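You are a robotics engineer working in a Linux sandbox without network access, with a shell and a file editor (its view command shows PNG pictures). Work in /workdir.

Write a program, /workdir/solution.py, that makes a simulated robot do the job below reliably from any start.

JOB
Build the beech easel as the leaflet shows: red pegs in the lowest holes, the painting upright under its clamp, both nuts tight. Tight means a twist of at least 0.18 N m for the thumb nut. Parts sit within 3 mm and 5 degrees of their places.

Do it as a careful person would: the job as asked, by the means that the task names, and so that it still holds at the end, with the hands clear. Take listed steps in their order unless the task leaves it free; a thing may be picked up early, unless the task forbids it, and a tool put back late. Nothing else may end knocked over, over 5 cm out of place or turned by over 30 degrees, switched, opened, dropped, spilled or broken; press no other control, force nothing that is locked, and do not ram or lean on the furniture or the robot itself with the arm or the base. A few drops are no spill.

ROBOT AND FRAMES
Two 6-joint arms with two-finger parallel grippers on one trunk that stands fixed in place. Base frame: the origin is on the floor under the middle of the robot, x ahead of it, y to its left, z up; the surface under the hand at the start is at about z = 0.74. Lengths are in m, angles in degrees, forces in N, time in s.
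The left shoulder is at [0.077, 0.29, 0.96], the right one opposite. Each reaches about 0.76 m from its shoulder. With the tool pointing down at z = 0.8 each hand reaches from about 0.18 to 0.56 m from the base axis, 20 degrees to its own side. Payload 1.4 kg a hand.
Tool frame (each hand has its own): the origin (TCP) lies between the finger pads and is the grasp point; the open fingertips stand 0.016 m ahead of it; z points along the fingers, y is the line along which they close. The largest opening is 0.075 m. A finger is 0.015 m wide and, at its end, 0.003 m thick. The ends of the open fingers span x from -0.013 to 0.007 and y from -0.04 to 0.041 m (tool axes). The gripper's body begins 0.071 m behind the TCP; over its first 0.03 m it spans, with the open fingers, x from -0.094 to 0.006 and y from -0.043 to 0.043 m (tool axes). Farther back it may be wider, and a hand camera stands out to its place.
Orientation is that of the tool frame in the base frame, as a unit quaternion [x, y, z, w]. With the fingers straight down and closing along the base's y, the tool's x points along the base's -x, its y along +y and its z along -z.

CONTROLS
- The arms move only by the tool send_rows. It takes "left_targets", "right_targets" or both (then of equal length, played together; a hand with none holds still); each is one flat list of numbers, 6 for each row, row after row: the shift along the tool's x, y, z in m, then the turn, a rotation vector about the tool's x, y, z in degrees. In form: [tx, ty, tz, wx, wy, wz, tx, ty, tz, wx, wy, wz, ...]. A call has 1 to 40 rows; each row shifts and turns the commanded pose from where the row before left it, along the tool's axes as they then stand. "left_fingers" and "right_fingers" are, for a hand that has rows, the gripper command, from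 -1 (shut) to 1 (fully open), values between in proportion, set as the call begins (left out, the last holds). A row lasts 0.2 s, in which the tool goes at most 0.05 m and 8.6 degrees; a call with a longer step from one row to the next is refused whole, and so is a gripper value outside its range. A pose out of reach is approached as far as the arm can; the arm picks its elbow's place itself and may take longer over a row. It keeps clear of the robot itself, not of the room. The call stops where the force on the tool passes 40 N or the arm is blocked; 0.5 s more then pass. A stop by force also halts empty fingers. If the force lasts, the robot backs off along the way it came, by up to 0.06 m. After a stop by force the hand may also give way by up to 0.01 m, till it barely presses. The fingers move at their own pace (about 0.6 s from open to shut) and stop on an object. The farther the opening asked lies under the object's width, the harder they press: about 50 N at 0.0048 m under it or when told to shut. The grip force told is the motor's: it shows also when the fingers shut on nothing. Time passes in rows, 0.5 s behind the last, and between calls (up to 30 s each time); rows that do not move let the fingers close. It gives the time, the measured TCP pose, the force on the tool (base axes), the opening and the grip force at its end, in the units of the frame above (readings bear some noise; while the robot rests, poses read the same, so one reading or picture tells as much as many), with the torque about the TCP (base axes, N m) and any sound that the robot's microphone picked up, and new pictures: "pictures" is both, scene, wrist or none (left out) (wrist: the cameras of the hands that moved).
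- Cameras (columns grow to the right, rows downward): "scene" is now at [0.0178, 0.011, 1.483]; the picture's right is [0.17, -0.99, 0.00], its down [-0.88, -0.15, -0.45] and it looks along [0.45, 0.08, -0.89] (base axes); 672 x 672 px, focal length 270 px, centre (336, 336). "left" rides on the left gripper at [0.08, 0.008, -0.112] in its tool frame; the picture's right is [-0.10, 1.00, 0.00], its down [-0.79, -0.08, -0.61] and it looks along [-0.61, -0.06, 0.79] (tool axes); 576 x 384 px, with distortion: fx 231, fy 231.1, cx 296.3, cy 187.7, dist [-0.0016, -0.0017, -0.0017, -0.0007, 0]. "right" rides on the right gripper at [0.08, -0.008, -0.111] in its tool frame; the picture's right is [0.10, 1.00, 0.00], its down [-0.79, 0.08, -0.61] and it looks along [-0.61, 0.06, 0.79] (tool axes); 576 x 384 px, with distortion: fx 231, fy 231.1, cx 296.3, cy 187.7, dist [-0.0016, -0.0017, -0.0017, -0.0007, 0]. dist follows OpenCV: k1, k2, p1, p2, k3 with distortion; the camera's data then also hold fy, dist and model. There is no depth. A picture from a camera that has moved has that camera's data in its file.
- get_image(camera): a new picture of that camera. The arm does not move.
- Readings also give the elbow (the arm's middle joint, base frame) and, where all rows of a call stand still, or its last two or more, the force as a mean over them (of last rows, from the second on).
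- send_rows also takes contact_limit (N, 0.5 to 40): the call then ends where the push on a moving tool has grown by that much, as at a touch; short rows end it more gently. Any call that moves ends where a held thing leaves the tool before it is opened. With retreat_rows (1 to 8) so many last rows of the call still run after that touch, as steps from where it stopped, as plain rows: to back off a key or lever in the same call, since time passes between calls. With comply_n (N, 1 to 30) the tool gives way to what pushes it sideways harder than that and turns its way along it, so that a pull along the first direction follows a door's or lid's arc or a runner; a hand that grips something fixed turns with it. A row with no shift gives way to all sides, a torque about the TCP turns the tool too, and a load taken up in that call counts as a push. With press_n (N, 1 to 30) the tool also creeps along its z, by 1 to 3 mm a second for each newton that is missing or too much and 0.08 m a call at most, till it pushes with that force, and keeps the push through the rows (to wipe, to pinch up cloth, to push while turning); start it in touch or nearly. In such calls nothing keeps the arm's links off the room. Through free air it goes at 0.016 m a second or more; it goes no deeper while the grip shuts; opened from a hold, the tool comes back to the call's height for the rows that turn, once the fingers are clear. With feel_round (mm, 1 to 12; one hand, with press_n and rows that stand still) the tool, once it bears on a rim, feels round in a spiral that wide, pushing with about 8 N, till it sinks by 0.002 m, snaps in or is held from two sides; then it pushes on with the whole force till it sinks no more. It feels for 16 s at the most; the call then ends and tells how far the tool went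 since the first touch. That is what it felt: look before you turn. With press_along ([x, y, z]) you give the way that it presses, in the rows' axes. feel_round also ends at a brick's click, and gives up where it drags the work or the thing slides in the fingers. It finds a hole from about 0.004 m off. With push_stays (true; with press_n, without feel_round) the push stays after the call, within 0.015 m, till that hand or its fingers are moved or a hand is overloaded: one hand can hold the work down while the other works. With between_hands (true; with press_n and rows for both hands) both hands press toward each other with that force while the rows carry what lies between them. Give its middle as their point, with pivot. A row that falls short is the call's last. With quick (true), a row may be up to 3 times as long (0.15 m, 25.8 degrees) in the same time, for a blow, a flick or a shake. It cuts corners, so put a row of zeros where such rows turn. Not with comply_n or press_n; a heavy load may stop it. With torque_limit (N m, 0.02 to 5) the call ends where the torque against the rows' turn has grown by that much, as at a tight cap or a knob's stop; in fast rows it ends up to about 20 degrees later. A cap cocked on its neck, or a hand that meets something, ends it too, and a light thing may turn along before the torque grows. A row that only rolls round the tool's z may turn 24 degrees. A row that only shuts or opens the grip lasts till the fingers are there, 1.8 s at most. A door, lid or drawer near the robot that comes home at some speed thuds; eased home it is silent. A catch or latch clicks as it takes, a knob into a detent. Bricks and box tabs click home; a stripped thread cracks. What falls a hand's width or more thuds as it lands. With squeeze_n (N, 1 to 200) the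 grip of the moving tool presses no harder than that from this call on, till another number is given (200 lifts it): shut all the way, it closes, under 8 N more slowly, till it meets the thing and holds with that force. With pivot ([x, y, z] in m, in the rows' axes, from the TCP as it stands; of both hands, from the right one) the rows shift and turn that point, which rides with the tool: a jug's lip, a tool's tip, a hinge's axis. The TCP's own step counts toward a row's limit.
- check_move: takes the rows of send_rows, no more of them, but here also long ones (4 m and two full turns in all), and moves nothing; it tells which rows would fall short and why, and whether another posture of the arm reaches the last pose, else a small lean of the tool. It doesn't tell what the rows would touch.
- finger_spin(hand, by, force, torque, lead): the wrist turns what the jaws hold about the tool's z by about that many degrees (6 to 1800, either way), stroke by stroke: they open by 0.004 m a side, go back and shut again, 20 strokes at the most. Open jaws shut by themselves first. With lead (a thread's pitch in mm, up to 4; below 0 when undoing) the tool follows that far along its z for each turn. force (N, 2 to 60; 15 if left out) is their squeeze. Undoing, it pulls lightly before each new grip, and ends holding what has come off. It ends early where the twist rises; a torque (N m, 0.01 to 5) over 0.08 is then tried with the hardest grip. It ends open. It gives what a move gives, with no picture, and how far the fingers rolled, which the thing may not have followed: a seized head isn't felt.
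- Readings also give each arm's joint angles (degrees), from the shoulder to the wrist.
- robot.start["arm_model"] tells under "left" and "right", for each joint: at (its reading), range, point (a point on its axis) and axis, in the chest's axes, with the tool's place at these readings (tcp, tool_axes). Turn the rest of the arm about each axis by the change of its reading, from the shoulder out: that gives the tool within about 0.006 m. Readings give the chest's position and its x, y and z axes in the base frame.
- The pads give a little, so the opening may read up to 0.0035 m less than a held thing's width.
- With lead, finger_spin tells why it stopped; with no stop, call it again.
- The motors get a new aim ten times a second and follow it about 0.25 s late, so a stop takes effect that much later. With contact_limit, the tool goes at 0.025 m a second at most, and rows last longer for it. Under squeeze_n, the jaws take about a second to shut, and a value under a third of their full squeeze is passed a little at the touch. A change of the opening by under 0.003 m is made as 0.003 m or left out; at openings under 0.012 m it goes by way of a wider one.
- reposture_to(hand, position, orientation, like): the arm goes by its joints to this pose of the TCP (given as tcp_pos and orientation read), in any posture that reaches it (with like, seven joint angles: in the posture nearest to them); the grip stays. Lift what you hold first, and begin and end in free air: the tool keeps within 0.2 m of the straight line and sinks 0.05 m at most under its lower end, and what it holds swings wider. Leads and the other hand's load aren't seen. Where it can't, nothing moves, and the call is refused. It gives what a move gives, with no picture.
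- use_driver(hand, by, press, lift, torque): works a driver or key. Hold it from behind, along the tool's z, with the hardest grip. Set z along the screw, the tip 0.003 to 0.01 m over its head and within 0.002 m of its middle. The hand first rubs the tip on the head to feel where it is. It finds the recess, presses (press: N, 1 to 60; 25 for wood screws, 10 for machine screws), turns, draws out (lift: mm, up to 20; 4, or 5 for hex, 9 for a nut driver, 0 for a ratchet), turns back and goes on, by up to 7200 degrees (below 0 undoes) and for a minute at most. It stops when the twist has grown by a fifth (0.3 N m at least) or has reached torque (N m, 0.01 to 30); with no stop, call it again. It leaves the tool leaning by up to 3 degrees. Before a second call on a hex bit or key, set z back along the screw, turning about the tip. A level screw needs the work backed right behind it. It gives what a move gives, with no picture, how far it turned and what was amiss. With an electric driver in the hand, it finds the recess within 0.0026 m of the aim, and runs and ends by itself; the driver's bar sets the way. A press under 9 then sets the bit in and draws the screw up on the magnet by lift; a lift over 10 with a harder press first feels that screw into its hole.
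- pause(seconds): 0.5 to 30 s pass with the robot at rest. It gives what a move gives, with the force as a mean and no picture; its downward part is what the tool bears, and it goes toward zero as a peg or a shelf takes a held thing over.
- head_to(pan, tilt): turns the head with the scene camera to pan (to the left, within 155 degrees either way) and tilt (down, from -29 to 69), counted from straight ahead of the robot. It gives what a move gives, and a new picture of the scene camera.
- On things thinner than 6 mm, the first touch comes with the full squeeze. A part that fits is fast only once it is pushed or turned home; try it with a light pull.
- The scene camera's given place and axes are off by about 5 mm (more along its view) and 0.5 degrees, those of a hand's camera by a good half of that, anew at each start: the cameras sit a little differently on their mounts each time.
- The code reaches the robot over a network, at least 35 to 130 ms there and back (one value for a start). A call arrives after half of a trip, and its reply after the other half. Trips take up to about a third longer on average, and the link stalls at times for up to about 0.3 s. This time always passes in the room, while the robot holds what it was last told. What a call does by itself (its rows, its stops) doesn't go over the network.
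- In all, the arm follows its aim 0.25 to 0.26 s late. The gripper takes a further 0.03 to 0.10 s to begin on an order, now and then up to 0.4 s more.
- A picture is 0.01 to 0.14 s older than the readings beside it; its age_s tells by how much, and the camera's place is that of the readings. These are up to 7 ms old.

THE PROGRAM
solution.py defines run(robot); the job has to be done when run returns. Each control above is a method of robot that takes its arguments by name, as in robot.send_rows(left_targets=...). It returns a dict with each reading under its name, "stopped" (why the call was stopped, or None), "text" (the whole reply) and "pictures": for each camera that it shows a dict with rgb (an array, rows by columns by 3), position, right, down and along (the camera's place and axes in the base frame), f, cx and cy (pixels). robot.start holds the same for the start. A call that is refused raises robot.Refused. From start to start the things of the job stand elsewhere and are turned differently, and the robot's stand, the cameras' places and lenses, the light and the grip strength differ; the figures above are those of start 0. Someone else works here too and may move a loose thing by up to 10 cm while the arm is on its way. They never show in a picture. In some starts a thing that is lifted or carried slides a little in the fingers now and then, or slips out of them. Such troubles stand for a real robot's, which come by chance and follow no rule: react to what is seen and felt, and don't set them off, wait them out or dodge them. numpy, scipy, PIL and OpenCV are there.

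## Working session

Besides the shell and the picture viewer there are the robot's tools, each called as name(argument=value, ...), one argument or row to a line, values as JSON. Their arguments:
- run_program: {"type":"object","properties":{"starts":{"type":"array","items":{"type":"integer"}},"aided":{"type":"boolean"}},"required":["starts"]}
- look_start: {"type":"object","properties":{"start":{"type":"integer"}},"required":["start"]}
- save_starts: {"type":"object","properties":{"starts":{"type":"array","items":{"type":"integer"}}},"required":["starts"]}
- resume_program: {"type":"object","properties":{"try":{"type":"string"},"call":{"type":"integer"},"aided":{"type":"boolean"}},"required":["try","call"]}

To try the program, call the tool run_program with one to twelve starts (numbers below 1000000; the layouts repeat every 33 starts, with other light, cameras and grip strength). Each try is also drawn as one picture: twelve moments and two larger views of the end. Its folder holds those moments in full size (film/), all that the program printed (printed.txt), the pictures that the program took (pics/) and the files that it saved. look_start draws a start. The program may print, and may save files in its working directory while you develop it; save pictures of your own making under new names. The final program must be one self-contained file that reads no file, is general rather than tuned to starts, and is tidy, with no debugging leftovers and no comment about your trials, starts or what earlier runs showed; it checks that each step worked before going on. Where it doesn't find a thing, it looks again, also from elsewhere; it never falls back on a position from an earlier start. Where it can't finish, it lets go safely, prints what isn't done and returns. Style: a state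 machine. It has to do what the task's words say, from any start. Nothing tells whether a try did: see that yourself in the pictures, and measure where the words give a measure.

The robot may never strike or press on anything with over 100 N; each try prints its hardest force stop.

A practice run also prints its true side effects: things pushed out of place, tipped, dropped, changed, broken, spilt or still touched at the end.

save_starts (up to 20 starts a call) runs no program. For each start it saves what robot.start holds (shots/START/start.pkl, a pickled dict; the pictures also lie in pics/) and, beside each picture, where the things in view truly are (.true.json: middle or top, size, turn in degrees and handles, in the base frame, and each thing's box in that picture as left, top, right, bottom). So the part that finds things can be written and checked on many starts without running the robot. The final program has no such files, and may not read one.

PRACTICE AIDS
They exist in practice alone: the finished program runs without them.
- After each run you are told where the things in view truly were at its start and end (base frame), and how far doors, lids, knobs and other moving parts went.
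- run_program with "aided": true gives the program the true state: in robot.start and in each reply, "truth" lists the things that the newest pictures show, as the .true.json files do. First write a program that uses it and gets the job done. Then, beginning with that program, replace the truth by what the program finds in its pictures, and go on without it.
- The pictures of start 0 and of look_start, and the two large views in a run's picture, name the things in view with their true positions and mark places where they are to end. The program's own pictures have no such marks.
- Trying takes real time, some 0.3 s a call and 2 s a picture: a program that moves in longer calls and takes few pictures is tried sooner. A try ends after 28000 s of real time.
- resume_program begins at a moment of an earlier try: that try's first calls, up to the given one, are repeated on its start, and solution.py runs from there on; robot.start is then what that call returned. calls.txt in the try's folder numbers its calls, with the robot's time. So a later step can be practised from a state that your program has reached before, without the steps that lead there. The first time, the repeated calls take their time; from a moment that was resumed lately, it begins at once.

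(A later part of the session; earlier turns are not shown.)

```bash
cd /workdir/dev; sed -n 420,790p builder.py
```

```text
        easel, mouth = self.socket(), kind.mouth / MM
        stretch = 12 if kind.entry / MM - before < 45 or before < 45 or self.repeats else 22
        here, goal = [Step(-kind.way_in * height) for height in (before + 3 * (self.repeats > 0), before - stretch)]
        self.reach_step(easel, mouth, here)
        reply = self.arms.glide(hand, self.stance(easel, mouth, goal), stride=0.004, learn=False, pictures='wrist')
        self.world.jolt(NIL)
        self.watch(reply)
        self.note(self.socket(), mouth, None)
        self.repeats = 0 if self.height() < before - 0.5 * stretch else self.repeats + 1
        return self.slide if self.repeats < 6 else self.let_go

    def seat(self):
        """Takes the entered part the rest of the way."""
        move, hand, part = self.move, self.move.hand, self.move.part
        mouth = part.kind.mouth / MM
        for push in (1.0, 2.5, 4.0):
            easel = self.socket()
            reply = self.arms.lean(hand, self.stance(easel, mouth, HOME.get(part.kind.name, Step(NIL))), self.point(mouth),
                                   easel[:3, :3] @ part.kind.way_in * push, pictures='wrist')
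            self.world.jolt(NIL)
            self.watch(reply)
            self.note(self.socket(), mouth, None)
            if self.height() < 1.8:
                self.count_seated()
                return self.drag if part.kind.name == 'dipper rail' else self.release
            if part.kind.name == 'peg' and self.height() > (12.5 if push == 4 else 17):
                return self.withdraw
        return self.let_go

    def drag(self):
        """Takes the base by its rail back to its site, if the fitting of its parts has pushed it off."""
        hand, sill = self.move.hand, self.world.sill
        tool = self.world.tools[hand]
        self.arms.relax(hand)
        for _ in range(2):
            home, held = self.planner.way_home(hand), inv(tool.pose()) @ sill.pose()
            if home is not None:
                reply = self.arms.glide(hand, home, stride=0.004, swing=1.5, learn=False, pictures='wrist')
                T = tool.pose() @ held
                sill.fix(None, shift(*T[:2, 3], TABLE_Z) @ rz(heading(T[:3, 0])), on_table(3, 2))
                self.watch(reply)
        return self.release

    def let_go(self):
        """Leaves a part that has entered but is not home to find its own way."""
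        move, part, sill = self.move, self.move.part, self.world.sill
        sinks = np.abs(part.kind.way_in) * min(self.height(), 6)
        part.fix(sill, inv(sill.pose()) @ part.pose(), spread(1.5 + sinks, 1.5))
        part.seat = move.seat
        return self.release

    def arc(self, turn, height, stride):
        """Joint angles that take the hand round the stud by up to so much, as far as there is room."""
        move, hand, easel = self.move, self.move.hand, self.socket()
        tool, angles = self.world.tools[hand], steps(0, turn, stride)
        lag = heading((inv(easel) @ tool.pose())[:3, 1]) - heading((move.target @ move.grasp.poses)[:3, 1])
        move.target = move.target @ rz(lag)
        heights = shift(z=(height + PITCH * np.minimum(angles, 0) / 360) * MM)
        q = ik(hand, easel @ heights @ move.target @ rz(angles) @ move.grasp.poses)
        other = whole_arm(OTHER[hand], self.world.tools[OTHER[hand]].angles())
        good = joint_margin(q - tool.offset()) > 4
        if good.any():
            good[good] = Space(hand, 0.04, self.planner.obstacles([move.part]), other=other).clearance(q[good]) > -0.002
        count = int(np.argmin(np.r_[True, good[1:], False]))
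        move.target = move.target @ rz(angles[count - 1])
        return q[:count], abs(angles[count - 1])

    def nearly_down(self):
        return min(self.height(), THREAD - PITCH * self.move.turned / 360) < 0.75

    def screw(self):
        """One stroke. Near the thread's end it goes in short steps and presses, so that the easel does not turn along."""
        move, hand, late = self.move, self.move.hand, self.nearly_down()
        self.arms.grip(hand, 0.0, squeeze_n=60 if late else 12)
        if self.empty():
            raise Trouble('the nut is not on its stud')
        way, angle = self.arc(-200, self.height(), 4 if late else 7.5)
        way, move.turned, move.strokes = np.vstack([way[:1], way[:1], way]), move.turned + angle, move.strokes + 1
        aims = np.array(self.arms.lead(hand, way)[0])
        push = np.array([self.arms.beyond(hand, q, -UP * min(k + 1, 3) / 3) for k, q in enumerate(way)])
        for rows in np.array_split(np.arange(len(way)), len(way) // 3 if late else 1):
            reply = self.arms.send(hand, aims[rows] + push[rows] * (14 + 4 * move.loaded if late else 3))
            twist_felt = reply[hand + '_wrist_torque'][2]
            move.loaded = move.loaded + 1 if twist_felt > 0.18 else 0
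            self.tell(reply, late)
            if twist_felt > TIGHT or move.loaded > 3:
                return self.tight
        if move.turned > 3600 or move.strokes > 45:
            raise Trouble('the nut does not run down')
        return self.regrip

    def tell(self, reply, late):
        pass

    def regrip(self):
        """Lets go of the nut and turns the hand back for the next stroke."""
        move, hand, part = self.move, self.move.hand, self.move.part
        tool, height = self.world.tools[hand], float(np.clip(self.height(), 0, 6))
        self.arms.relax(hand)
        part.fix(self.world.sill, shift(z=height * MM) @ move.target, spread((1.5, 1.5, 0.8), (0.5, 0.5, 0)))
        part.seat = move.seat
        self.world.jolt(NIL)
        self.arms.grip(hand, move.grasp.width + 0.013)
        self.watch(self.arms.follow(hand, self.arc(200, height, 7.5)[0], pictures='wrist'))
        seated = self.socket() @ shift(z=float(np.clip(self.height(), 0, 6)) * MM) @ move.target
        self.arms.settle(hand, seated @ move.grasp.poses, within(seated, 1.2, 1.5), tries=2)
        part.fix(tool, inv(tool.pose()) @ seated, spread((1, 0.3, 0.7), (0.5, 0.5, 0)))
        part.seat = None
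        return self.screw

    def tight(self):
        move = self.move
        move.tight, move.loaded = self.height() < 1.5 and move.turned > 1400, 0
        self.world.swivel(self.point(NIL), 6)
        if not move.tight:
            return self.let_go if move.turned > 1400 else self.regrip
        self.count_seated()
        return self.release

    def withdraw(self):
        hand, kind, easel = self.move.hand, self.move.part.kind, self.socket()
        rise = kind.entry + (0.022 if kind.name == 'peg' else 0.01) - self.height() * MM
        self.arms.glide(hand, at(-easel[:3, :3] @ kind.way_in * rise) @ self.world.tools[hand].pose(), stride=0.004, learn=False)
        if len(self.move.tried) >= min(len(routes_of(kind.name, self.move.seat)) + 5, 9):
            raise Trouble(f'the {kind.name} does not go in')
        return self.offer

    def release(self):
        move, hand = self.move, self.move.hand
        tool = self.world.tools[hand]
        self.arms.relax(hand)
        self.arms.grip(hand, self.opening(1))
        reply = self.arms.glide(hand, tool.pose() @ shift(z=-move.grasp.overlap - 0.008), stride=0.01, pictures='wrist')
        if move.tipped:
            move.part.lose()
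            return self.search
        self.look(reply, hand)
        return self.choose if move.seat is None or move.part is self.world.sill else self.check

    def sighting(self):
        """The share of the part that its hand's last picture, or else one of the hand that looks on, shows in place."""
        move = self.move
        shares = [self.world.support.get(move.part)]
        if move.watched:
            self.look(self.arms.robot.get_image(camera=OTHER[move.hand]), OTHER[move.hand])
            shares.append(self.world.support.get(move.part))
        return max((share for share in shares if share is not None), default=0.3)

    def check(self):
        """Goes on if the part that was let go sits in its place."""
        move, part, kind = self.move, self.move.part, self.move.part.kind
        seen = self.sighting() > 0.22
        if not seen and kind.entry > 0.05:
            self.count_seated(2.0)
        height, (most_high, most_astray) = self.height(), {'peg': (7, 10), 'painting': (2.2, 2.6)}.get(kind.name, (2.2, 5))
        in_place = height < most_high and self.astray() < most_astray
        if not (seen and move.tight if kind.name == 'nut' else in_place and (seen or move.retakes)):
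            move.retakes += 1
            if move.retakes <= 3:
                return self.retake
            self.flaws.append(f'{kind.name} (does not sit right)')
            if height > most_high + 3:
                return self.give_up
        self.count_seated()
        part.sure = True
        if kind.name == 'clamp':
            self.clamping = move
        poked = {'painting': 'painting', 'clamp': 'painting', 'head rail': 'peg', 'nut': 'peg'}.get(kind.name)
        self.pokes_left.update({other: self.POKES for other in self.world.parts if other.kind.name == poked})
        if kind.name == 'peg' and height > 2.2:
            self.pokes_left[part] = self.POKES
        return self.choose

    def retake(self):
        """Takes hold again of a part that is in its seat but not in its place."""
        move, kind = self.move, self.move.part.kind
        move.swing = SAME
        if not self.close_on(move.slack[1]):
            return self.release
        self.watch(self.arms.robot.get_image(camera=move.hand))
        self.route, self.repeats = [], 0
        out = self.height() > routes_of(kind.name, move.seat)[0][-1].below or self.astray() > 5
        if kind.name == 'nut' and (self.entered() or not out):
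            return self.regrip
        if out:
            return self.withdraw
        return self.slide if kind.entry > 0.05 or move.retakes == 1 and kind.name != 'painting' else self.withdraw

    def recheck(self):
        """Looks whether a part that has left the fingers at its seat has stayed there."""
        move, part = self.move, self.move.part
        part.fix(self.world.sill, move.target, spread(1.5, 1.5), apply(move.target, part.kind.mouth))
        part.found, part.seat = True, move.seat
        self.look(self.arms.robot.get_image(camera=move.hand), move.hand)
        if self.sighting() > 0.5:
            return self.check
        part.lose()
        self.move = None
        return self.search

    def poking(self, back):
        """The tool's pose with the fingertips so far (mm) before the place of the poked part's front."""
        return self.socket() @ shift(y=-back * MM) @ self.move.target @ self.move.grasp.poses

    def forward(self):
        """How far the poked part's front stands before its place (mm)."""
        return max(-self.offset(self.socket(), self.move.part.kind.front)[1], 0)

    def tend(self):
        """Work on the easel makes the pegs creep out and the painting lean. This brings the shut fingers before one."""
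        part = next(part for part, left in self.pokes_left.items() if left)
        self.pokes_left[part] -= 1
        self.move, self.route = self.planner.poke(part), []
        if self.move is None:
            return self.choose
        hand = self.move.hand
        self.park(OTHER[hand])
        part.stir(spread((0, 4, 0), 0))
        self.set_fingers(hand, 0.0)
        self.look(self.reach(hand, self.poking(25), [lambda T: T @ shift(z=-0.02)]), hand)
        self.arms.rebase(hand)
        stubborn = self.pokes_left[part] < self.POKES - 1
        needs_hold = stubborn or self.forward() > 3.5 if part.kind.name == 'peg' else stubborn and self.clamping
        return self.brace if needs_hold else self.poke

    def brace(self):
        """Presses the sill down with the free hand, as the easel slides more easily than a part that sticks."""
        move, hand, other = self.move, self.move.hand, OTHER[self.move.hand]
        busy = np.vstack([whole_arm(hand, q) for q in (self.world.tools[hand].angles(), ik(hand, self.poking(0)))])
        press = self.planner.brace(other, move.target[0, 3], busy[np.isfinite(busy).all(1)])
        if press is not None:
            self.set_fingers(other, 0.0)
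            self.look(self.reach(other, self.planner.easel() @ shift(z=0.03) @ press, []), other)
            self.look(self.arms.glide(other, self.planner.easel() @ shift(z=0.01) @ press, stride=0.005, pictures='wrist'), other)
            pose, move.braced = self.planner.easel() @ press, True
            self.arms.glide(other, pose, stride=0.003, learn=False)
            self.arms.lean(other, pose, apply(pose, FINGER_Z[0] * MM * UP), -8 * UP)
            self.world.jolt(NIL)
        return self.poke

    def unbrace(self):
        other = OTHER[self.move.hand]
        if self.move.braced:
            self.move.braced = False
            self.arms.relax(other)
            self.arms.glide(other, shift(z=0.03) @ self.world.tools[other].pose(), stride=0.008, learn=False)

    def poke(self):
        """Pushes a part home; how far the fingertips got tells whether it is."""
        move, hand, part = self.move, self.move.hand, self.move.part
        tool, tip, peg = self.world.tools[hand], FINGER_Z[0] * MM * UP, part.kind.name == 'peg'
        self.look(self.arms.glide(hand, self.poking(max(self.forward() + 5, 14)), stride=0.004, swing=1.5, pictures='wrist'), hand)
        before, easel = self.poking(self.forward() + 5), self.socket()
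        self.arms.settle(hand, before, within(easel, (1, 1.5, 0.7), 2), apply(before, tip), tries=4 if peg else 1)
        self.note_poke()
        self.arms.glide(hand, self.poking(0), stride=0.0015, learn=False)
        push = easel[:3, :3] @ [0, 1, 0.2 * peg] * ((6.0 if peg else 4.0) if move.braced else 2.2 if peg else 1.2)
        reply = self.arms.lean(hand, self.poking(0), apply(tool.pose(), tip), push, pictures='wrist')
        part.fix(self.world.sill, move.target, part.kind.play + spread((0, 3, 0), 0))
        self.world.jolt(NIL)
        clamp = self.clamping.part if self.clamping and not peg else None
        if clamp:
            clamp.stir(spread((0, 0, 3), 0))
        self.look(reply, hand)
        jammed = clamp and clamp.local()[2, 3] - self.clamping.target[2, 3] > 2.8 * MM
        short = (apply(self.poking(0), tip) - apply(tool.pose(), tip)) @ easel[:3, 1] / MM
        self.note_poke()
        part.fix(self.world.sill, shift(y=-np.clip(short, 0, 18) * MM) @ move.target, part.kind.play + spread((0, 1, 0), 0))
        self.arms.relax(hand)
        self.look(self.arms.glide(hand, self.poking(25), stride=0.004, pictures='wrist'), hand)
        if -3.5 < short < (0.7 if peg and not move.braced else 2.4) and (self.forward() < 3 or not peg) and not jammed:
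            part.fix(self.world.sill, move.target, part.kind.play)
            del self.pokes_left[part]
        self.unbrace()
        return self.press_clamp if jammed and self.pokes_left[part] < self.POKES - 1 and self.clamping.retakes < 2 else self.choose

    def press_clamp(self):
        """Goes back to a clamp that has stayed up after the painting was pushed from under its lip."""
        self.move = move = self.clamping
        move.swing, move.slack, move.watched, move.retakes = SAME, (move.slack[1],) * 2, False, move.retakes + 1
        self.park(OTHER[move.hand])
        return self.approach

    def note_poke(self):
        pass

    def entered(self):
        """Whether the held part is so far into its seat that it would stay there."""
        move = self.move
        if not move.tried or not self.world.sill.found:
            return False
        deep = self.height() < move.part.kind.entry / MM - 4
        return deep and (self.astray() < 5 or move.retakes > 0) or move.turned > 360 and self.astray() < 8

    def recover(self):
        """Frees the hand after trouble: a part that is still held is laid on the table."""
        move = self.move
        if move is None:
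            return self.search
        hand, part = move.hand, move.part
        with contextlib.suppress(Trouble):
            self.unbrace()
            self.park(OTHER[hand])
        move.watched = False
        self.arms.rebase(hand)
        if self.world.held(hand) and not self.empty():
            return self.let_go if self.entered() else self.put_down
        if self.world.held(hand):
            part.lose()
        elif part.seat is None and part.found:
            self.planner.failed.append((hand, self.grip_pose()))
        if gap(self.world.tools[hand].pose(), self.grip_pose())[0] < 0.06 and move.grasp.width:
            self.arms.grip(hand, np.clip(self.world.opening[hand] + 0.008, *sorted(map(self.opening, (0, 1)))))
        self.move = None
        self.back_off(hand)
        if part.seat is not None and not part.sure and part is not self.world.sill:
            self.move = move
            self.look(self.arms.robot.get_image(camera=hand), hand)
            return self.check
        if part.found or not move.tried or gap(self.world.tools[hand].pose(), self.target(move) @ move.grasp.poses)[0] > 0.07:
            return self.search
        self.move = move
        return self.recheck

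    def put_down(self):
        move, hand = self.move, self.move.hand
        if move.tried:
            back, move.tried = -self.planner.easel()[:3, :3] @ move.part.kind.way_in, []
            self.look(self.arms.glide(hand, at(0.015 * back) @ self.world.tools[hand].pose(), stride=0.004, pictures='wrist'), hand)
        if move.seat is None:
            move.shunned.append(move.target)
        place = self.planner.put_down(move)
        if place is None:
            raise Trouble(f'there is no place to put the {move.part.kind.name} down')
        move.target, move.seat, move.slack, move.tipped = place, None, (move.slack[0], Planner.SLACKS[1]), False
        return self.lay

    def finish(self):
        self.overview()
        return self.report

    def give_up(self):
        """Sets down what is held as well as can be, and takes the hands away."""
        with contextlib.suppress(Trouble):
            state = self.recover() if any(map(self.world.held, HANDS)) else None
            while state in (self.put_down, self.lay, self.let_go, self.release):
                state = state()
        for hand in HANDS:
            with contextlib.suppress(Trouble):
                if self.world.held(hand):
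                    self.world.held(hand).lose()
                    self.arms.grip(hand, FULL_OPENING)
                self.park(hand)
        return self.report

    def report(self):
        undone = [part.kind.name for part in self.world.parts if part.seat is None] + self.flaws
        undone += [f'{part.kind.name} (may not be pushed home)' for part in self.pokes_left]
        print(f'Not done: {", ".join(undone)}.' if undone else 'Done: the easel is built.')


def run(robot):
    Builder(robot).run()
```

```bash
cd /workdir/dev; sed -n 1,300p planner.py
```

```text
# ---------------------------------------------------------------- what to move next, and how

@dataclass
class Move:
    """One part taken by one hand and put in a seat (target in the easel's frame) or on the table.

    The closing fingers turn the part by `swing`. A part that is out of reach is raked nearer instead;
    one that lies on the wrong side is let go tilted, so that it tips over; a hauled one takes the easel along.
    """
    cost: float
    part: Part
    hand: str
    grasp: Grasps
    slack: tuple
    swing: np.ndarray
    target: np.ndarray
    seat: int = None
    raked: bool = False
    tipped: bool = False
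    hauled: bool = False
    origin: np.ndarray = None
    watched: bool = False
    braced: bool = False
    misses: int = 0
    retakes: int = 0
    strokes: int = 0
    turned: float = 0.0
    loaded: int = 0
    tight: bool = False
    tried: list = field(default_factory=list)
    shunned: list = field(default_factory=list)


def cheapest(moves):
    return min(filter(None, moves), key=lambda move: move.cost, default=None)


def parked(hand):
    side = SIDE[hand]
    return ik(hand, at(SHOULDER[hand] * [1, 1, 0]) @ rz(70 * side) @ shift(0.24, 0, 1.0) @ DOWN)


def lookouts(hand):
    """Joint angles from which a hand's camera sees a good piece of the table."""
    poses = [at(SHOULDER[hand] * [1, 1, 0]) @ rz(azimuth * SIDE[hand]) @ shift(radius, 0, 0.92) @ ry(pitch) @ DOWN
             for radius, pitch in ((0.27, 8), (0.42, -5)) for azimuth in (-45, -15, 15, 40)]
    return ik(hand, np.array(poses + [poses[2] @ rz(90 * SIDE[hand])]))


def risk(cost):
    """One step that is very hard weighs more than several that are somewhat hard."""
    return cost + 0.05 * np.square(cost)


def best_few(cost, count, within=3.0):
    """Some of the cheap options, the cheapest first."""
    order = np.argsort(cost)[:(cost < cost.min(initial=1e6) + within).sum()]
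    return order[np.unique((np.linspace(0, 1, count) ** 2 * (len(order) - 1)).astype(int))] if len(order) else order


class Planner:
    FOOTPRINT = np.array([[[-100, 100], [-14, 14], [0, 60]], [[-85, 85], [-123, 30], [0, 60]],
                          [[-26, 26], [-169, -123], [0, 60]]]) * MM
    SLACKS = np.array([0.028, 0.016, 0.009])
    ELBOW_ROOM = 0.03
    LIFT = 0.035
    DETOUR, DEAD_END = 1.5, 30.0

    def __init__(self, world):
        self.world, self.site, self.failed, self.hauls = world, None, [], 0

    def easel(self):
        return self.site if self.world.sill.seat is None else self.world.sill.pose()

    def offset(self, hand):
        return self.world.tools[hand].offset()

    def loose(self, kind=None):
        return [part for part in self.world.parts if part.loose() and kind in (None, part.kind)]

    def open_seats(self, kind):
        taken = [part.seat for part in self.world.parts if part.kind is kind]
        return [seat for seat in range(len(kind.seats)) if seat not in taken]

    def obstacles(self, without=()):
        obstacles = Obstacles()
        obstacles.boxes += self.world.furniture.boxes
        for part in self.world.parts:
            if part.found and part not in without and not isinstance(part.parent, Tool):
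                obstacles.add_part(part.kind, part.pose(), part)
        return obstacles

    def obstacles_then(self, kind, without=()):
        """The obstacles as they will be when it is the turn of a kind of part."""
        earlier = ORDER[:ORDER.index(kind)]
        obstacles = self.obstacles([part for part in self.loose() if part.kind in earlier] + list(without))
        for other in earlier:
            for seat in self.open_seats(other):
                obstacles.add_part(other, self.easel() @ other.seats[seat])
        return obstacles

    def room(self, hand, poses, width, obstacles, slacks=SLACKS):
        """The cost of the room that arm and hand have along some ways (n, k, 4, 4), and the best opening."""
        q, other = ik(hand, poses), whole_arm(OTHER[hand], parked(OTHER[hand]))
        cost = np.full((len(slacks), len(poses)), np.inf)
        for k, w in itertools.product(range(len(slacks)), np.unique(width)):
            which = (width == w) & (cost.min(0) > 0.3 * k)
            if which.any():
                space = Space(hand, min(w + slacks[k], FULL_OPENING), obstacles, other=other)
                room = space.clearance(q[which].reshape(-1, 6), 2.0).reshape(which.sum(), -1).min(1)
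                cost[k, which] = room_cost(room) + 0.3 * k
        return cost.min(0), slacks[cost.argmin(0)]

    def ways(self, T, grasps):
        """The tool's poses on the way to a part on the table, at it, and lifted."""
        grip = T @ grasps.poses
        return np.stack([grip @ shift(z=-grasps.overlap - 0.012), grip, shift(z=self.LIFT) @ grip], -3)

    def swings(self, part, grasps):
        """The turns (in its frame) that a part may make as it is gripped, with their costs: none first, then some."""
        kind, T = part.kind, part.pose()
        if kind.round and abs(T[2, 2]) > 0.5:
            yield kind.spins[:, None] @ np.tile(SAME, (len(grasps.cost), 1, 1)), 0.0
            return
        others, balls = self.obstacles([part]), part_balls(kind, 0.02)
        for angles in ([0], [-10, 10], [-20, 20], [-35, 35])[:4 if kind.name == 'peg' else 3]:
            poses = about((T @ grasps.poses)[:, :3, 3], rz(np.array(angles))[:, None]) @ T
            room = others.clearance(carried(poses.reshape(-1, 4, 4), balls)).reshape(poses.shape[:2]) if any(angles) else FAR
            yield inv(T) @ poses, np.where(room > 0.003, angles[-1] / 4, np.inf)

    def picks(self, part, hand, obstacles):
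        """For each grasp of a loose part: its cost, the opening, and how the part swings."""
        T = part.pose()
        grasps = grasps_of(part.kind.name, upward_axis(T))
        for swings, cost in self.swings(part, grasps):
            ways = self.ways(T @ swings, grasps)
            cost, slack = cost + reach_cost(hand, ways, self.offset(hand)), np.zeros(ways.shape[:2])
            which = np.isfinite(cost)
            if which.any():
                room, slack[which] = self.room(hand, ways[which][:, :2], grasps.width[np.nonzero(which)[1]], obstacles)
                cost[which] += room
            for failed_hand, tool in self.failed:
                distance, angle = gap(ways[:, :, 1], tool)
                cost += 2.0 * ((failed_hand == hand) & (distance < 0.015) & (angle < 12))
            if np.isfinite(cost).any():
                break
        best = cost.argmin(0), np.arange(len(grasps.cost))
        return cost[best], slack[best], swings[best]

    def arm_cost(self, kind, seat, hand, easel, poses):
        """How hard it is for an arm to follow the ways (n, k, 4, 4) of some fittings, and one of the routes."""
        ways, offset = easel @ poses, self.offset(hand)
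        tilted = np.min([reach_cost(hand, easel @ (moves @ poses[:, 2:3]), offset) for moves in tilts_of(kind.name, seat)], 0)
        if kind.name == 'nut':
            tilted = np.minimum(tilted, 3)
        return np.maximum(reach_cost(hand, ways, offset), tilted) + span_cost(hand, ways[..., 2, :, :]) * (kind.entry > 0)

    def fits(self, kind, up, seat, hand, obstacles, count=200):
        """The fittings that an arm can do where the easel is, with their costs."""
        fittings, easel = fittings_of(kind.name, up, seat, hand), self.easel()
        cost = fittings.cost + self.arm_cost(kind, seat, hand, easel, fittings.poses)
        room, order = np.full(len(cost), np.inf), np.argsort(cost)[:np.isfinite(cost).sum()]
        for first in range(0, len(order), count):
            which = order[first:first + count]
            width = grasps_of(kind.name, up).width[fittings.grasp[which]]
            ways = easel @ fittings.poses[which]
            room[which] = self.room(hand, ways, width, obstacles, self.SLACKS[1:])[0] + body_cost(hand, ways[:, 2])
            if np.isfinite(room).any() or first > 200:
                break
        return fittings, cost + room

    def pokes(self, kind, seat, hand, obstacles):
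        """The tool's poses (easel's frame) in which an arm can push a part home where the easel is, with their costs."""
        ways, cost = pokes_of(kind.name, seat, hand)
        cost = cost + reach_cost(hand, self.easel() @ ways, self.offset(hand))
        some = np.argsort(cost)[:min(200, np.isfinite(cost).sum())]
        if not len(some):
            return ways[:1, 1], np.full(1, np.inf)
        room = self.room(hand, self.easel() @ ways[some, :1], np.zeros(len(some)), obstacles, np.zeros(1))[0]
        return ways[some, 1], cost[some] + room + body_cost(hand, self.easel() @ ways[some, 1])

    # -------- where the easel is built

    def choose_site(self):
        """Finds where the easel is best built: every seat within easy reach, few loose parts in the way."""
        x, y, yaw = [a.ravel() for a in np.meshgrid(np.arange(0.25, 0.56, 0.01), np.arange(-0.42, 0.43, 0.02),
                                                    np.arange(0, 360, 10.0))]
        sites = shift(x, y, TABLE_Z) @ rz(yaw) @ shift(y=-POSTS_Y * MM)
        outline = apply(sites, np.vstack([corners(box.ravel()) for box in self.FOOTPRINT]))
        sites = sites[self.world.table_room(outline).min(1) > 0.018]
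        fetch = {(kind, hand): self.fetch_cost(kind, hand) for kind in ORDER for hand in HANDS}
        cost = sum(np.minimum(*[risk(self.rough_fit(kind, seat, hand, sites)) + fetch[kind, hand] for hand in HANDS])
                   for kind in ORDER for seat in range(len(kind.seats)))
        cost += sum(np.minimum(*[risk(self.rough_poke(seat, hand, sites)) for hand in HANDS]) for seat in (0, 1))
        sites, cost = sites[np.argsort(cost)[:1500]], np.sort(cost)[:1500]
        area = Obstacles().add(SAME, self.FOOTPRINT)
        crowding = sum(0.4 * (area.clearance(carried(inv(sites) @ part.pose(), part_balls(part.kind, 0.03))) < self.ELBOW_ROOM)
                       for part in self.world.parts[1:])
        afar = np.maximum(*[norm(apply(sites, Y * POSTS_Y * MM)[:, :2] - SHOULDER[hand][:2]) for hand in HANDS])
        crowding += np.square(np.maximum(afar - 0.64, 0) / 0.08)
        rated = []
        for k in np.argsort(cost + crowding):
            if all(np.dot(gap(sites[k], site), [30, 0.06]) > 1 for _, site in rated):
                self.site = sites[k]
                rated.append(((self.site_cost(fetch) + cost[k]) / 2 + crowding[k], self.site))
            if np.isfinite([total for total, _ in rated]).sum() > 7 or len(rated) > 60:
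                break
        total, site = min(rated, key=lambda rating: rating[0], default=(np.inf, None))
        self.site = site if np.isfinite(total) else None
        return self.site is not None

    def fetch_cost(self, kind, hand):
        """The cost of having the other hand pass on those parts of a kind that lie too far off."""
        far = [self.picks(part, hand, self.obstacles(self.loose()))[0].min() > 3 for part in self.loose(kind)]
        return np.mean(far) * (4.0 if kind is self.world.sill.kind else 0.5)

    def rough_fit(self, kind, seat, hand, sites):
        fittings = fittings_of(kind.name, upward_axis(kind.rest), seat, hand)
        some = best_few(fittings.cost, 60, 5.0)
        ways, cost = fittings.poses[some], fittings.cost[some]
        return self.tabled(hand, sites, ways[:, 2], lambda easel: self.arm_cost(kind, seat, hand, easel, ways) + cost)

    def rough_poke(self, seat, hand, sites):
        ways, cost = pokes_of('peg', seat, hand)
        return self.tabled(hand, sites, ways[:, 1], lambda easel: reach_cost(hand, easel @ ways, self.offset(hand)) + cost)

    @staticmethod
    def tabled(hand, sites, poses, costs):
        """The least cost of working in one of some poses at many sites, allowing for a little drift.

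        The arm's share comes from a table by distance and turn as seen from the shoulder.
        """
        shoulder, distances, turns = SHOULDER[hand] * [1, 1, 0], np.arange(0.16, 0.67, 0.02), np.arange(-180, 181, 10.0)
        grid = at(shoulder) @ shift(distances[:, None], 0, TABLE_Z) @ rz(turns) @ shift(y=-POSTS_Y * MM)
        table = RegularGridInterpolator((distances, turns), np.minimum(costs(grid[:, :, None, None]), 20), 'linear', False, 20)
        posts = apply(sites, Y * POSTS_Y * MM) - shoulder
        turn = (heading(sites[:, :3, 0]) - heading(posts) + 180) % 360 - 180
        ahead, index = np.unique(np.round(shift(y=-sites[:, 1, 3]) @ sites, 6), axis=0, return_inverse=True)
        body = body_cost(hand, (ahead[:, None] @ poses).reshape(-1, 4, 4)).reshape(len(ahead), -1)[index.ravel()]
        here, *drifted = [(table((norm(posts[:, :2]) + out, np.clip(turn + round, -180, 180))) + body).min(1)
                          for out, round in ((0, 0), (-0.016, 0), (0.016, 0), (0, -5), (0, 5))]
        return (here + np.max(drifted, 0)) / 2

    def site_cost(self, fetch):
        obstacles = self.obstacles_then(ORDER[-1], self.loose())
        total = sum(min(risk(self.pokes(KINDS['peg'], seat, hand, obstacles)[1].min()) for hand in HANDS) for seat in (0, 1))
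        for kind in sorted(ORDER, key=lambda kind: kind.name not in ('peg', 'ledge', 'upright')):
            obstacles = self.obstacles_then(kind, self.loose())
            for seat in range(len(kind.seats)) if np.isfinite(total) else ():
                total += min(risk(self.fits(kind, upward_axis(kind.rest), seat, hand, obstacles, 25)[1].min(initial=np.inf))
                             + fetch[kind, hand] for hand in HANDS)
        return total

    def may_go_home(self, distance, angle):
        """Whether the easel has drifted from its site by more than so much, and the site is free."""
        area = Obstacles().add(self.site, self.FOOTPRINT)
        room = min([FAR] + [area.clearance(carried(part.pose()[None], part_balls(part.kind)))[0] for part in self.loose()])
        return (np.array(gap(self.site, self.easel())) > (distance, angle)).any() and room > 0.012

    def way_home(self, hand):
        """The tool's pose that takes the easel, held by a part, back to its site; None if that is needless or not free."""
        now = self.world.tools[hand].pose()
        home = self.site @ inv(self.easel()) @ now
        return home if self.may_go_home(0.008, 3) and reach_cost(hand, line(now, home, 0.01), self.offset(hand)) < 8 else None

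    def haul(self):
        """A move that takes the half-built easel by its dipper rail, if it has drifted far from its site; or None."""
        rail, moves = next(part for part in self.world.parts if part.kind.name == 'dipper rail'), []
        if not (rail.sure and self.hauls < 4 and self.open_seats(KINDS['ledge']) and self.may_go_home(0.025, 7)):
            return None
        grasps = grasps_of(rail.kind.name, upward_axis(rail.pose()))
        grip = rail.pose() @ grasps.poses
        ways = np.stack([grip @ shift(z=-grasps.overlap - 0.012), grip, self.site @ inv(self.easel()) @ grip], 1)
        for hand in HANDS:
            cost = grasps.cost + reach_cost(hand, ways, self.offset(hand))
            some = best_few(cost, 60, 6.0)
            if len(some):
                room, slack = self.room(hand, ways[some, :2], grasps.width[some], self.obstacles(), self.SLACKS[1:])
                total, k = cost[some] + room, (cost[some] + room).argmin()
                move = Move(total[k], rail, hand, grasps[some[k]], (slack[k], slack[k]), SAME, rail.nominal, rail.seat, hauled=True)
                moves += [move] * int(move.cost < 10)
        self.hauls += bool(moves)
        return cheapest(moves)

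    # -------- where the free hand looks on from

    def vantage(self, hand, points, busy, blind):
        """Joint angles from which a hand's camera sees some points well, and from another side than the other does.

        Along `blind`, if that is a direction, the other camera tells nothing.
        """
        world = self.world
        azimuth, elevation, away, roll = [a.ravel() for a in np.meshgrid(
            np.arange(0, 360, 12.0), (12, 24, 36, 50), (0.17, 0.2, 0.24, 0.29, 0.35, 0.42), (-70, -35, 0, 35, 70))]
        eyes = at(points.mean(0)) @ rz(azimuth) @ rx(90 + elevation) @ shift(z=-away) @ rz(roll) @ rx(-18)
        q = ik(hand, eyes @ inv(world.cameras[hand].local()))
        keep = joint_margin(q - self.offset(hand)) > 5
        q, eyes = q[keep], eyes[keep, :3, 3]
        things = [thing[:2] for thing in world.scenery()]
```

```bash
cd /workdir/dev; sed -n 300,560p planner.py
```

```text
        things = [thing[:2] for thing in world.scenery()]

        def sharpness(eye):
            sight = points - eye
            clear = cast(things, eye, unit(sight))[0] > norm(sight) - 0.002
            on_way = eye + sight[:, None] * np.linspace(0, 1, 12)[:, None]
            clear &= Space.apart(np.pad(on_way, ((0, 0), (0, 0), (0, 1))), limbs) > 0.01
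            across = np.eye(3) - 0.98 * unit(sight)[:, :, None] * unit(sight)[:, None]
            return across * (np.where(clear, 1, 0.15) / np.square(norm(sight)))[:, None, None]

        limbs = arm_balls(link_frames(OTHER[hand], world.tools[OTHER[hand]].angles()))
        sighted = np.eye(3) - 0.95 * np.outer(blind, blind)
        first = sighted @ sharpness(world.cameras[OTHER[hand]].pose()[:3, 3]) @ sighted
        free = Space(hand, world.opening[hand], self.obstacles(), other=busy).clearance(q) > 0.022
        doubt = [np.trace(np.linalg.inv(first + sharpness(eye)), axis1=1, axis2=2).sum()
                 * (1 + (norm(eye - world.cameras[hand].pose()[:3, 3]) < 0.06)) for eye in eyes[free]]
        return q[free][np.argmin(doubt)] if doubt else None

    # -------- the next move

    def next_move(self, kind):
        """The next move toward filling a seat of this kind, or None."""
        for part in filter(self.intrudes, self.loose()):
            move = self.aside(part) or self.unblock(part)
            if move:
                return move
        parts = self.loose(kind)
        for part in filter(Part.overturned, parts):
            move = self.tip(part) or self.unblock(part)
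            if move:
                return move
        ideal, balls = min((self.ideal(part) for part in parts), key=lambda option: option[0])
        direct = cheapest(map(self.direct, parts))
        if direct and direct.cost < ideal + 2 * self.DETOUR:
            return direct
        move = cheapest([direct] + [self.aside(part) for part in parts])
        if not move or move.cost > ideal + 4 * self.DETOUR:
            cleared = self.clear(balls, parts)
            move = cleared or (move if move and move.cost < self.DEAD_END else cheapest(map(self.unblock, parts)) or move)
        return move

    def intrudes(self, part):
        """Whether a loose part lies where the easel is to stand, or so near that it could not be taken later."""
        balls = carried(part.pose()[None], part_balls(part.kind))
        if part is self.world.sill or not self.open_seats(KINDS['upright']):
            return False
        if Obstacles().add(self.easel(), self.FOOTPRINT).clearance(balls)[0] < self.ELBOW_ROOM - 0.01:
            return True
        if Obstacles().add(self.easel(), self.FOOTPRINT + [-0.06, 0.06]).clearance(balls)[0] >= FAR:
            return False
        now, later = self.obstacles([p for p in self.loose() if p is not part]), self.obstacles_then(part.kind, [p for p in self.loose() if p is not part])
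        return (all(self.picks(part, hand, later)[0].min() > 4 for hand in HANDS)
                and any(self.picks(part, hand, now)[0].min() < 2.5 for hand in HANDS))

    def ideal(self, part):
        """The least cost of fitting a part if no loose part were in the way, and the room that this takes."""
        kind, up, best = part.kind, upward_axis(part.pose()), (np.inf, None)
        for hand, seat in itertools.product(HANDS, self.open_seats(kind)):
            fittings, cost = self.fits(kind, up, seat, hand, self.obstacles(self.loose()), 25)
            if cost.min(initial=np.inf) < best[0]:
                best = cost.min(), self.swept(hand, self.easel() @ fittings.poses[cost.argmin()])
        return best

    @staticmethod
    def swept(hand, poses):
        return carried(poses, hand_balls(hand, 0.05)).reshape(-1, 4)

    def clear(self, balls, kept):
        """A move that takes some loose part out of the room that the hand needs."""
        blockers = [] if balls is None else self.obstacles(kept).touched(balls[None], 0.008)
        return cheapest(self.aside(part, balls) for part in blockers if part in self.loose())

    def unblock(self, part):
        """A move that makes a part easier to take: a neighbour is put aside, or it is raked nearer."""
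        T, fixed = part.pose(), self.obstacles([other for other in self.loose() if other is not part])
        grasps, moves = grasps_of(part.kind.name, upward_axis(T)), []
        for hand in HANDS:
            cost, _, swings = self.picks(part, hand, fixed)
            blocked = (self.picks(part, hand, self.obstacles())[0] + grasps.cost).min() > (cost + grasps.cost).min() + 1.5
            for k in best_few(cost + grasps.cost, 3) if blocked and not any(moves) else ():
                moves.append(self.clear(self.swept(hand, self.ways(T @ swings[k], grasps[k])), [part]))
        return cheapest(moves) or self.rake(part)

    def direct(self, part):
        """The cheapest move of a part straight into a seat, or None."""
        kind, up, moves = part.kind, upward_axis(part.pose()), []
        for hand in HANDS:
            pick, slack, swings = self.picks(part, hand, self.obstacles())
            for seat in self.open_seats(kind) if np.isfinite(pick).any() else ():
                fittings, cost = self.fits(kind, up, seat, hand, self.obstacles([part]))
                total = cost + pick[fittings.grasp]
                if np.isfinite(total).any():
                    k = total.argmin()
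                    g = fittings.grasp[k]
                    moves.append(Move(total[k], part, hand, grasps_of(kind.name, up)[g], (slack[g], fittings.slack[k]), swings[g],
                                      kind.seats[seat] @ kind.spins[fittings.spin[k]], seat))
        return cheapest(moves)

    def free_places(self, part, up, avoid=None):
        """Poses on the table where a part could be laid with an axis up, and how crowded each is."""
        kind = part.kind
        x, y, yaw = [a.ravel() for a in np.meshgrid(np.arange(0.22, 0.58, 0.025), np.arange(-0.58, 0.59, 0.025),
                                                    np.arange(0, 360, 90.0 if kind.round and abs(up[2]) == 1 else 20.0))]
        places = shift(x, y) @ rz(yaw) @ resting(kind, up)
        places = places[self.world.table_room(apply(places, corners(np.c_[kind.shape.lo, kind.shape.hi].ravel()))).min(1) > 0.015]
        balls = carried(places, part_balls(kind, 0.025))
        room = self.obstacles([part]).clearance(balls)
        if part is not self.world.sill:
            room = np.minimum(room, Obstacles().add(self.easel(), self.FOOTPRINT).clearance(balls) - self.ELBOW_ROOM + 0.012)
        keep = room > 0.016
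        if avoid is not None:
            low = avoid[avoid[:, 2] < TABLE_Z + kind.shape.hi[2] + 0.04]
            low = np.vstack([low[::len(low) // 150 + 1], avoid[:1]])
            keep[keep] = Obstacles().add_part(kind, SAME).clearance(carried(inv(places[keep]), low)) > 0.02
        return places[keep], np.square(np.maximum(0.038 - room[keep], 0) / 0.016)

    def put_down(self, move):
        """A free place on the table for a held part, away from those that did not work, or None."""
        part, hand = move.part, move.hand
        places, crowding = self.free_places(part, upward_axis(move.origin))
        ways = self.ways(places, move.grasp)
        cost = reach_cost(hand, ways, self.offset(hand)) + crowding + 5 * norm(places[:, :3, 3] - move.origin[:3, 3])
        cost += sum(5.0 * (norm(places[:, :3, 3] - T[:3, 3]) < 0.06) for T in move.shunned)
        some = np.argsort(cost)[:min(150, np.isfinite(cost).sum())]
        if len(some):
            cost = cost[some] + self.room(hand, ways[some], np.full(len(some), move.grasp.width), self.obstacles(), self.SLACKS[1:2])[0]
            return places[some[cost.argmin()]] if np.isfinite(cost).any() else None

    def onward(self, part, places, obstacles):
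        """For places on the table and each hand: some ways to take the part from there to a seat, costed by reach."""
        kind, up = part.kind, upward_axis(part.pose())
        grasps, options = grasps_of(kind.name, up), []
        spins = kind.spins[::3] if kind.round else SAME[None]
        for hand in HANDS:
            by_grasp = np.full(len(grasps.cost), np.inf)
            for seat in self.open_seats(kind):
                fittings, cost = self.fits(kind, up, seat, hand, obstacles, 80)
                np.minimum.at(by_grasp, fittings.grasp, cost)
            some = best_few(by_grasp, 12)
            if len(some):
                ways = self.ways((places[:, None] @ spins)[:, :, None], grasps[some]).reshape(len(places), -1, 3, 4, 4)
                cost = reach_cost(hand, ways, self.offset(hand)) + np.tile(by_grasp[some], len(spins))
                options.append((hand, ways, np.tile(grasps.width[some], len(spins)), cost))
        return options

    def aside(self, part, avoid=None):
        """A move to a free place on the table, costed together with the best move from there into a seat."""
        kind, T = part.kind, part.pose()
        if part.moves >= 5:
            return None
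        grasps, (places, crowding) = grasps_of(kind.name, upward_axis(T)), self.free_places(part, upward_axis(T), avoid)
        others, later, lay = self.obstacles([part]), self.obstacles_then(kind, [part]), []
        for hand in HANDS:
            pick, slack, swings = self.picks(part, hand, self.obstacles())
            some = best_few(pick + grasps.cost, 14)
            if len(some) and len(places):
                cost = reach_cost(hand, self.ways(places[:, None], grasps[some]), self.offset(hand)) + pick[some] + grasps.cost[some]
                lay.append((hand, grasps[some], slack[some], swings[some], 0.3 * cost))
        there = np.min([cost.min(1) for *_, cost in lay] + [np.full(len(places), np.inf)], 0)
        keep = np.nonzero(np.isfinite(there))[0]
        if not len(keep):
            return None
        places, there = places[keep], there[keep]
        toll = self.DETOUR * (1 + part.moves) + crowding[keep] + norm(places[:, :3, 3] - T[:3, 3])
        onward = self.onward(part, places, later)
        halfway = self.DEAD_END + 30 * norm(places[:, :2, 3] - [0.38, self.easel()[1, 3] / 2])
        hope = toll + there + np.min([cost.min(1) for *_, cost in onward] + [halfway], 0)
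        best = None
        for n, i in enumerate(np.argsort(hope)[:300]):
            if best and (best.cost < hope[i] + 0.5 or n > 40 and best.cost < self.DEAD_END):
                break
            then = halfway[i]
            for hand, ways, width, cost in onward:
                which = np.isfinite(cost[i])
                if which.any():
                    then = min(then, (cost[i, which] + self.room(hand, ways[i, which], width[which], later)[0]).min())
            for hand, chosen, slack, swings, cost in lay:
                which = np.nonzero(np.isfinite(cost[keep[i]]))[0]
                if len(which) and toll[i] + there[i] + then < (best.cost if best else np.inf):
                    room, release = self.room(hand, self.ways(places[i], chosen[which]), chosen.width[which], others, self.SLACKS[1:])
                    total = toll[i] + cost[keep[i], which] + room + then
                    k, g = total.argmin(), which[total.argmin()]
                    if np.isfinite(total[k]):
                        best = cheapest([best, Move(total[k], part, hand, chosen[g], (slack[g], release[k]), swings[g], places[i])])
        return best

    def tip(self, part):
        """A move that gives an overturned part a quarter turn toward its usual way up, or None."""
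        kind, T, moves = part.kind, part.pose(), []
        up, usual = np.array(upward_axis(T)), np.array(upward_axis(kind.rest))
        grasps, others = grasps_of(kind.name, tuple(up)), self.obstacles([part])
        goals = [usual] if up @ usual == 0 else [np.array(way) for way in ways_up(kind) if up @ way == 0]
        picks = {hand: self.picks(part, hand, self.obstacles()) for hand in HANDS}
        for goal, tilt in itertools.product(goals, (0, 10, 20) if kind.round else (0, 28)):
            places, crowding = self.free_places(part, unit(goal + up * math.tan(math.radians(tilt))))
            toll = crowding + norm(places[:, :3, 3] - T[:3, 3]) + 4 * norm(places[:, :2, 3] - [0.38, T[1, 3] / 2])
            for (hand, (pick, slack, swings)), height in itertools.product(picks.items(), (0.002, 0.007, 0.012, 0.018)):
                some = np.nonzero(np.isfinite(pick))[0]
                if len(some) and len(places) and part.moves < 8:
                    room = hand_room(hand, shift(z=height) @ places[0] @ grasps.poses[some], grasps.width[some], Obstacles())[0]
                    first = room_cost(room) + pick[some] + 0.3 * grasps.cost[some] + height / 0.004 + tilt / 30
                    some, first = some[best_few(first, 10)], first[best_few(first, 10)]
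                    ways = self.ways(shift(z=height) @ places[:, None], grasps[some])
                    cost = reach_cost(hand, ways, self.offset(hand)) + first + toll[:, None]
                    i, k = np.unravel_index(np.argsort(cost, None)[:min(40, np.isfinite(cost).sum())], cost.shape)
                    if len(i):
                        cost = cost[i, k] + self.room(hand, ways[i, k], grasps.width[some[k]], others, self.SLACKS[2:])[0]
                        place, g = shift(z=height) @ places[i[cost.argmin()]], some[k[cost.argmin()]]
                        move = Move(cost.min(), part, hand, grasps[g], (slack[g], self.SLACKS[2]), swings[g], place, tipped=True)
                        moves += [move] * int(cost.min() < np.inf)
        return cheapest(moves)

    def poke(self, part):
        """A move that pushes a seated part home with the shut fingers, or None."""
        seat, moves = part.kind.seats[part.seat], []
        for hand in HANDS:
            poses, cost = self.pokes(part.kind, part.seat, hand, self.obstacles([part]))
            grasp = Grasps(inv(seat) @ poses[cost.argmin()], 0.0, 0.008, 0.0)
            moves += [Move(cost.min(), part, hand, grasp, (0, 0), SAME, seat, part.seat)] * int(cost.min() < np.inf)
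        return cheapest(moves)

    def brace(self, hand, x, busy):
        """The tool's pose (easel's frame) in which the shut fingers press the sill down near some x, or None."""
        tools = fingertips(-UP, np.r_[0:360:20.0], (35, 45, 55, 65, 80), np.r_[0:360:30.0])[0]
        along = np.repeat([-85, -28, 0, 28, 85], len(tools)) * MM
        poses = shift(along, 0.002, 0.028) @ np.tile(tools, (5, 1, 1))
        ways = self.easel() @ shift(z=np.array([0.03, 0.01])) @ poses[:, None]
        cost = reach_cost(hand, ways, self.offset(hand)) + np.square((along - x) / 0.05)
        some = np.nonzero(np.isfinite(cost))[0]
        if len(some):
            room = Space(hand, 0.0, self.obstacles(), other=busy).clearance(ik(hand, ways[some]).reshape(-1, 6), 2.0)
            cost[some] += room_cost(room.reshape(-1, 2).min(1) - 0.003) + body_cost(hand, ways[some, 1])
        return poses[cost.argmin()] if cost.min() < np.inf else None

    def rake(self, part):
        """A move that lays the shut fingers over a lying part and draws it nearer, or None."""
        T, shape, moves = part.pose(), part.kind.shape, []
        flat = at(part.middle() * [1, 1, 0]) @ rz(heading(T[:3, int(abs(T[2, 0]) > 0.7)]))
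        others, balls = self.obstacles([part]), part_balls(part.kind, 0.02)
        pitch, roll = [a.ravel() for a in np.meshgrid((20, 30, 38, 45, 50), (0, -60, 60, -90, 90))]
        for hand, axes, pull in itertools.product(HANDS, flat @ rz(np.arange(0, 360, 90)), (0.05, 0.09)):
            away, back = flat[:2, 3] - SHOULDER[hand][:2], at(-pull * axes[:3, 0])
            far, half, top = apply(inv(axes) @ T, corners(np.c_[shape.lo, shape.hi].ravel())).max(0)
            gain = norm(away) - norm(away + back[:2, 3])
            if gain < 0.4 * pull or top > TABLE_Z + 0.04 or part.moves >= 5:
                continue
            blocked = others.clearance(carried(line(T, back @ T, 0.01), balls)).min() < 0.003
            for reach, toll in ((far + 0.014, 0), (far + 0.006, 1), (0.0, 3))[:3 if far > 0.02 else 2]:
                tip = at(apply(axes, (reach, 0, top + 0.004))) @ rz(heading(away))
                tools = tip @ ry(-pitch) @ DOWN @ rz(roll) @ shift(z=-0.016)
                ways = np.stack([tools @ shift(z=-0.02), shift(z=-0.008) @ tools, back @ tools], 1)
                cost = 0.3 * reach_cost(hand, ways, self.offset(hand)) + pitch / 25 + toll + 5 * blocked - 40 * gain + 0.05 / half
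                which = np.nonzero(np.isfinite(cost))[0]
                if len(which):
                    cost = cost[which] + self.room(hand, ways[which], np.zeros(len(which)), others, np.zeros(1))[0]
                    grasp = Grasps(inv(T) @ tools[which[cost.argmin()]], 0.0, 0.008, 0.0)
                    moves += [Move(cost.min(), part, hand, grasp, (0, 0), SAME, back @ T, raked=True)] * int(cost.min() < np.inf)
        return cheapest(moves)
```

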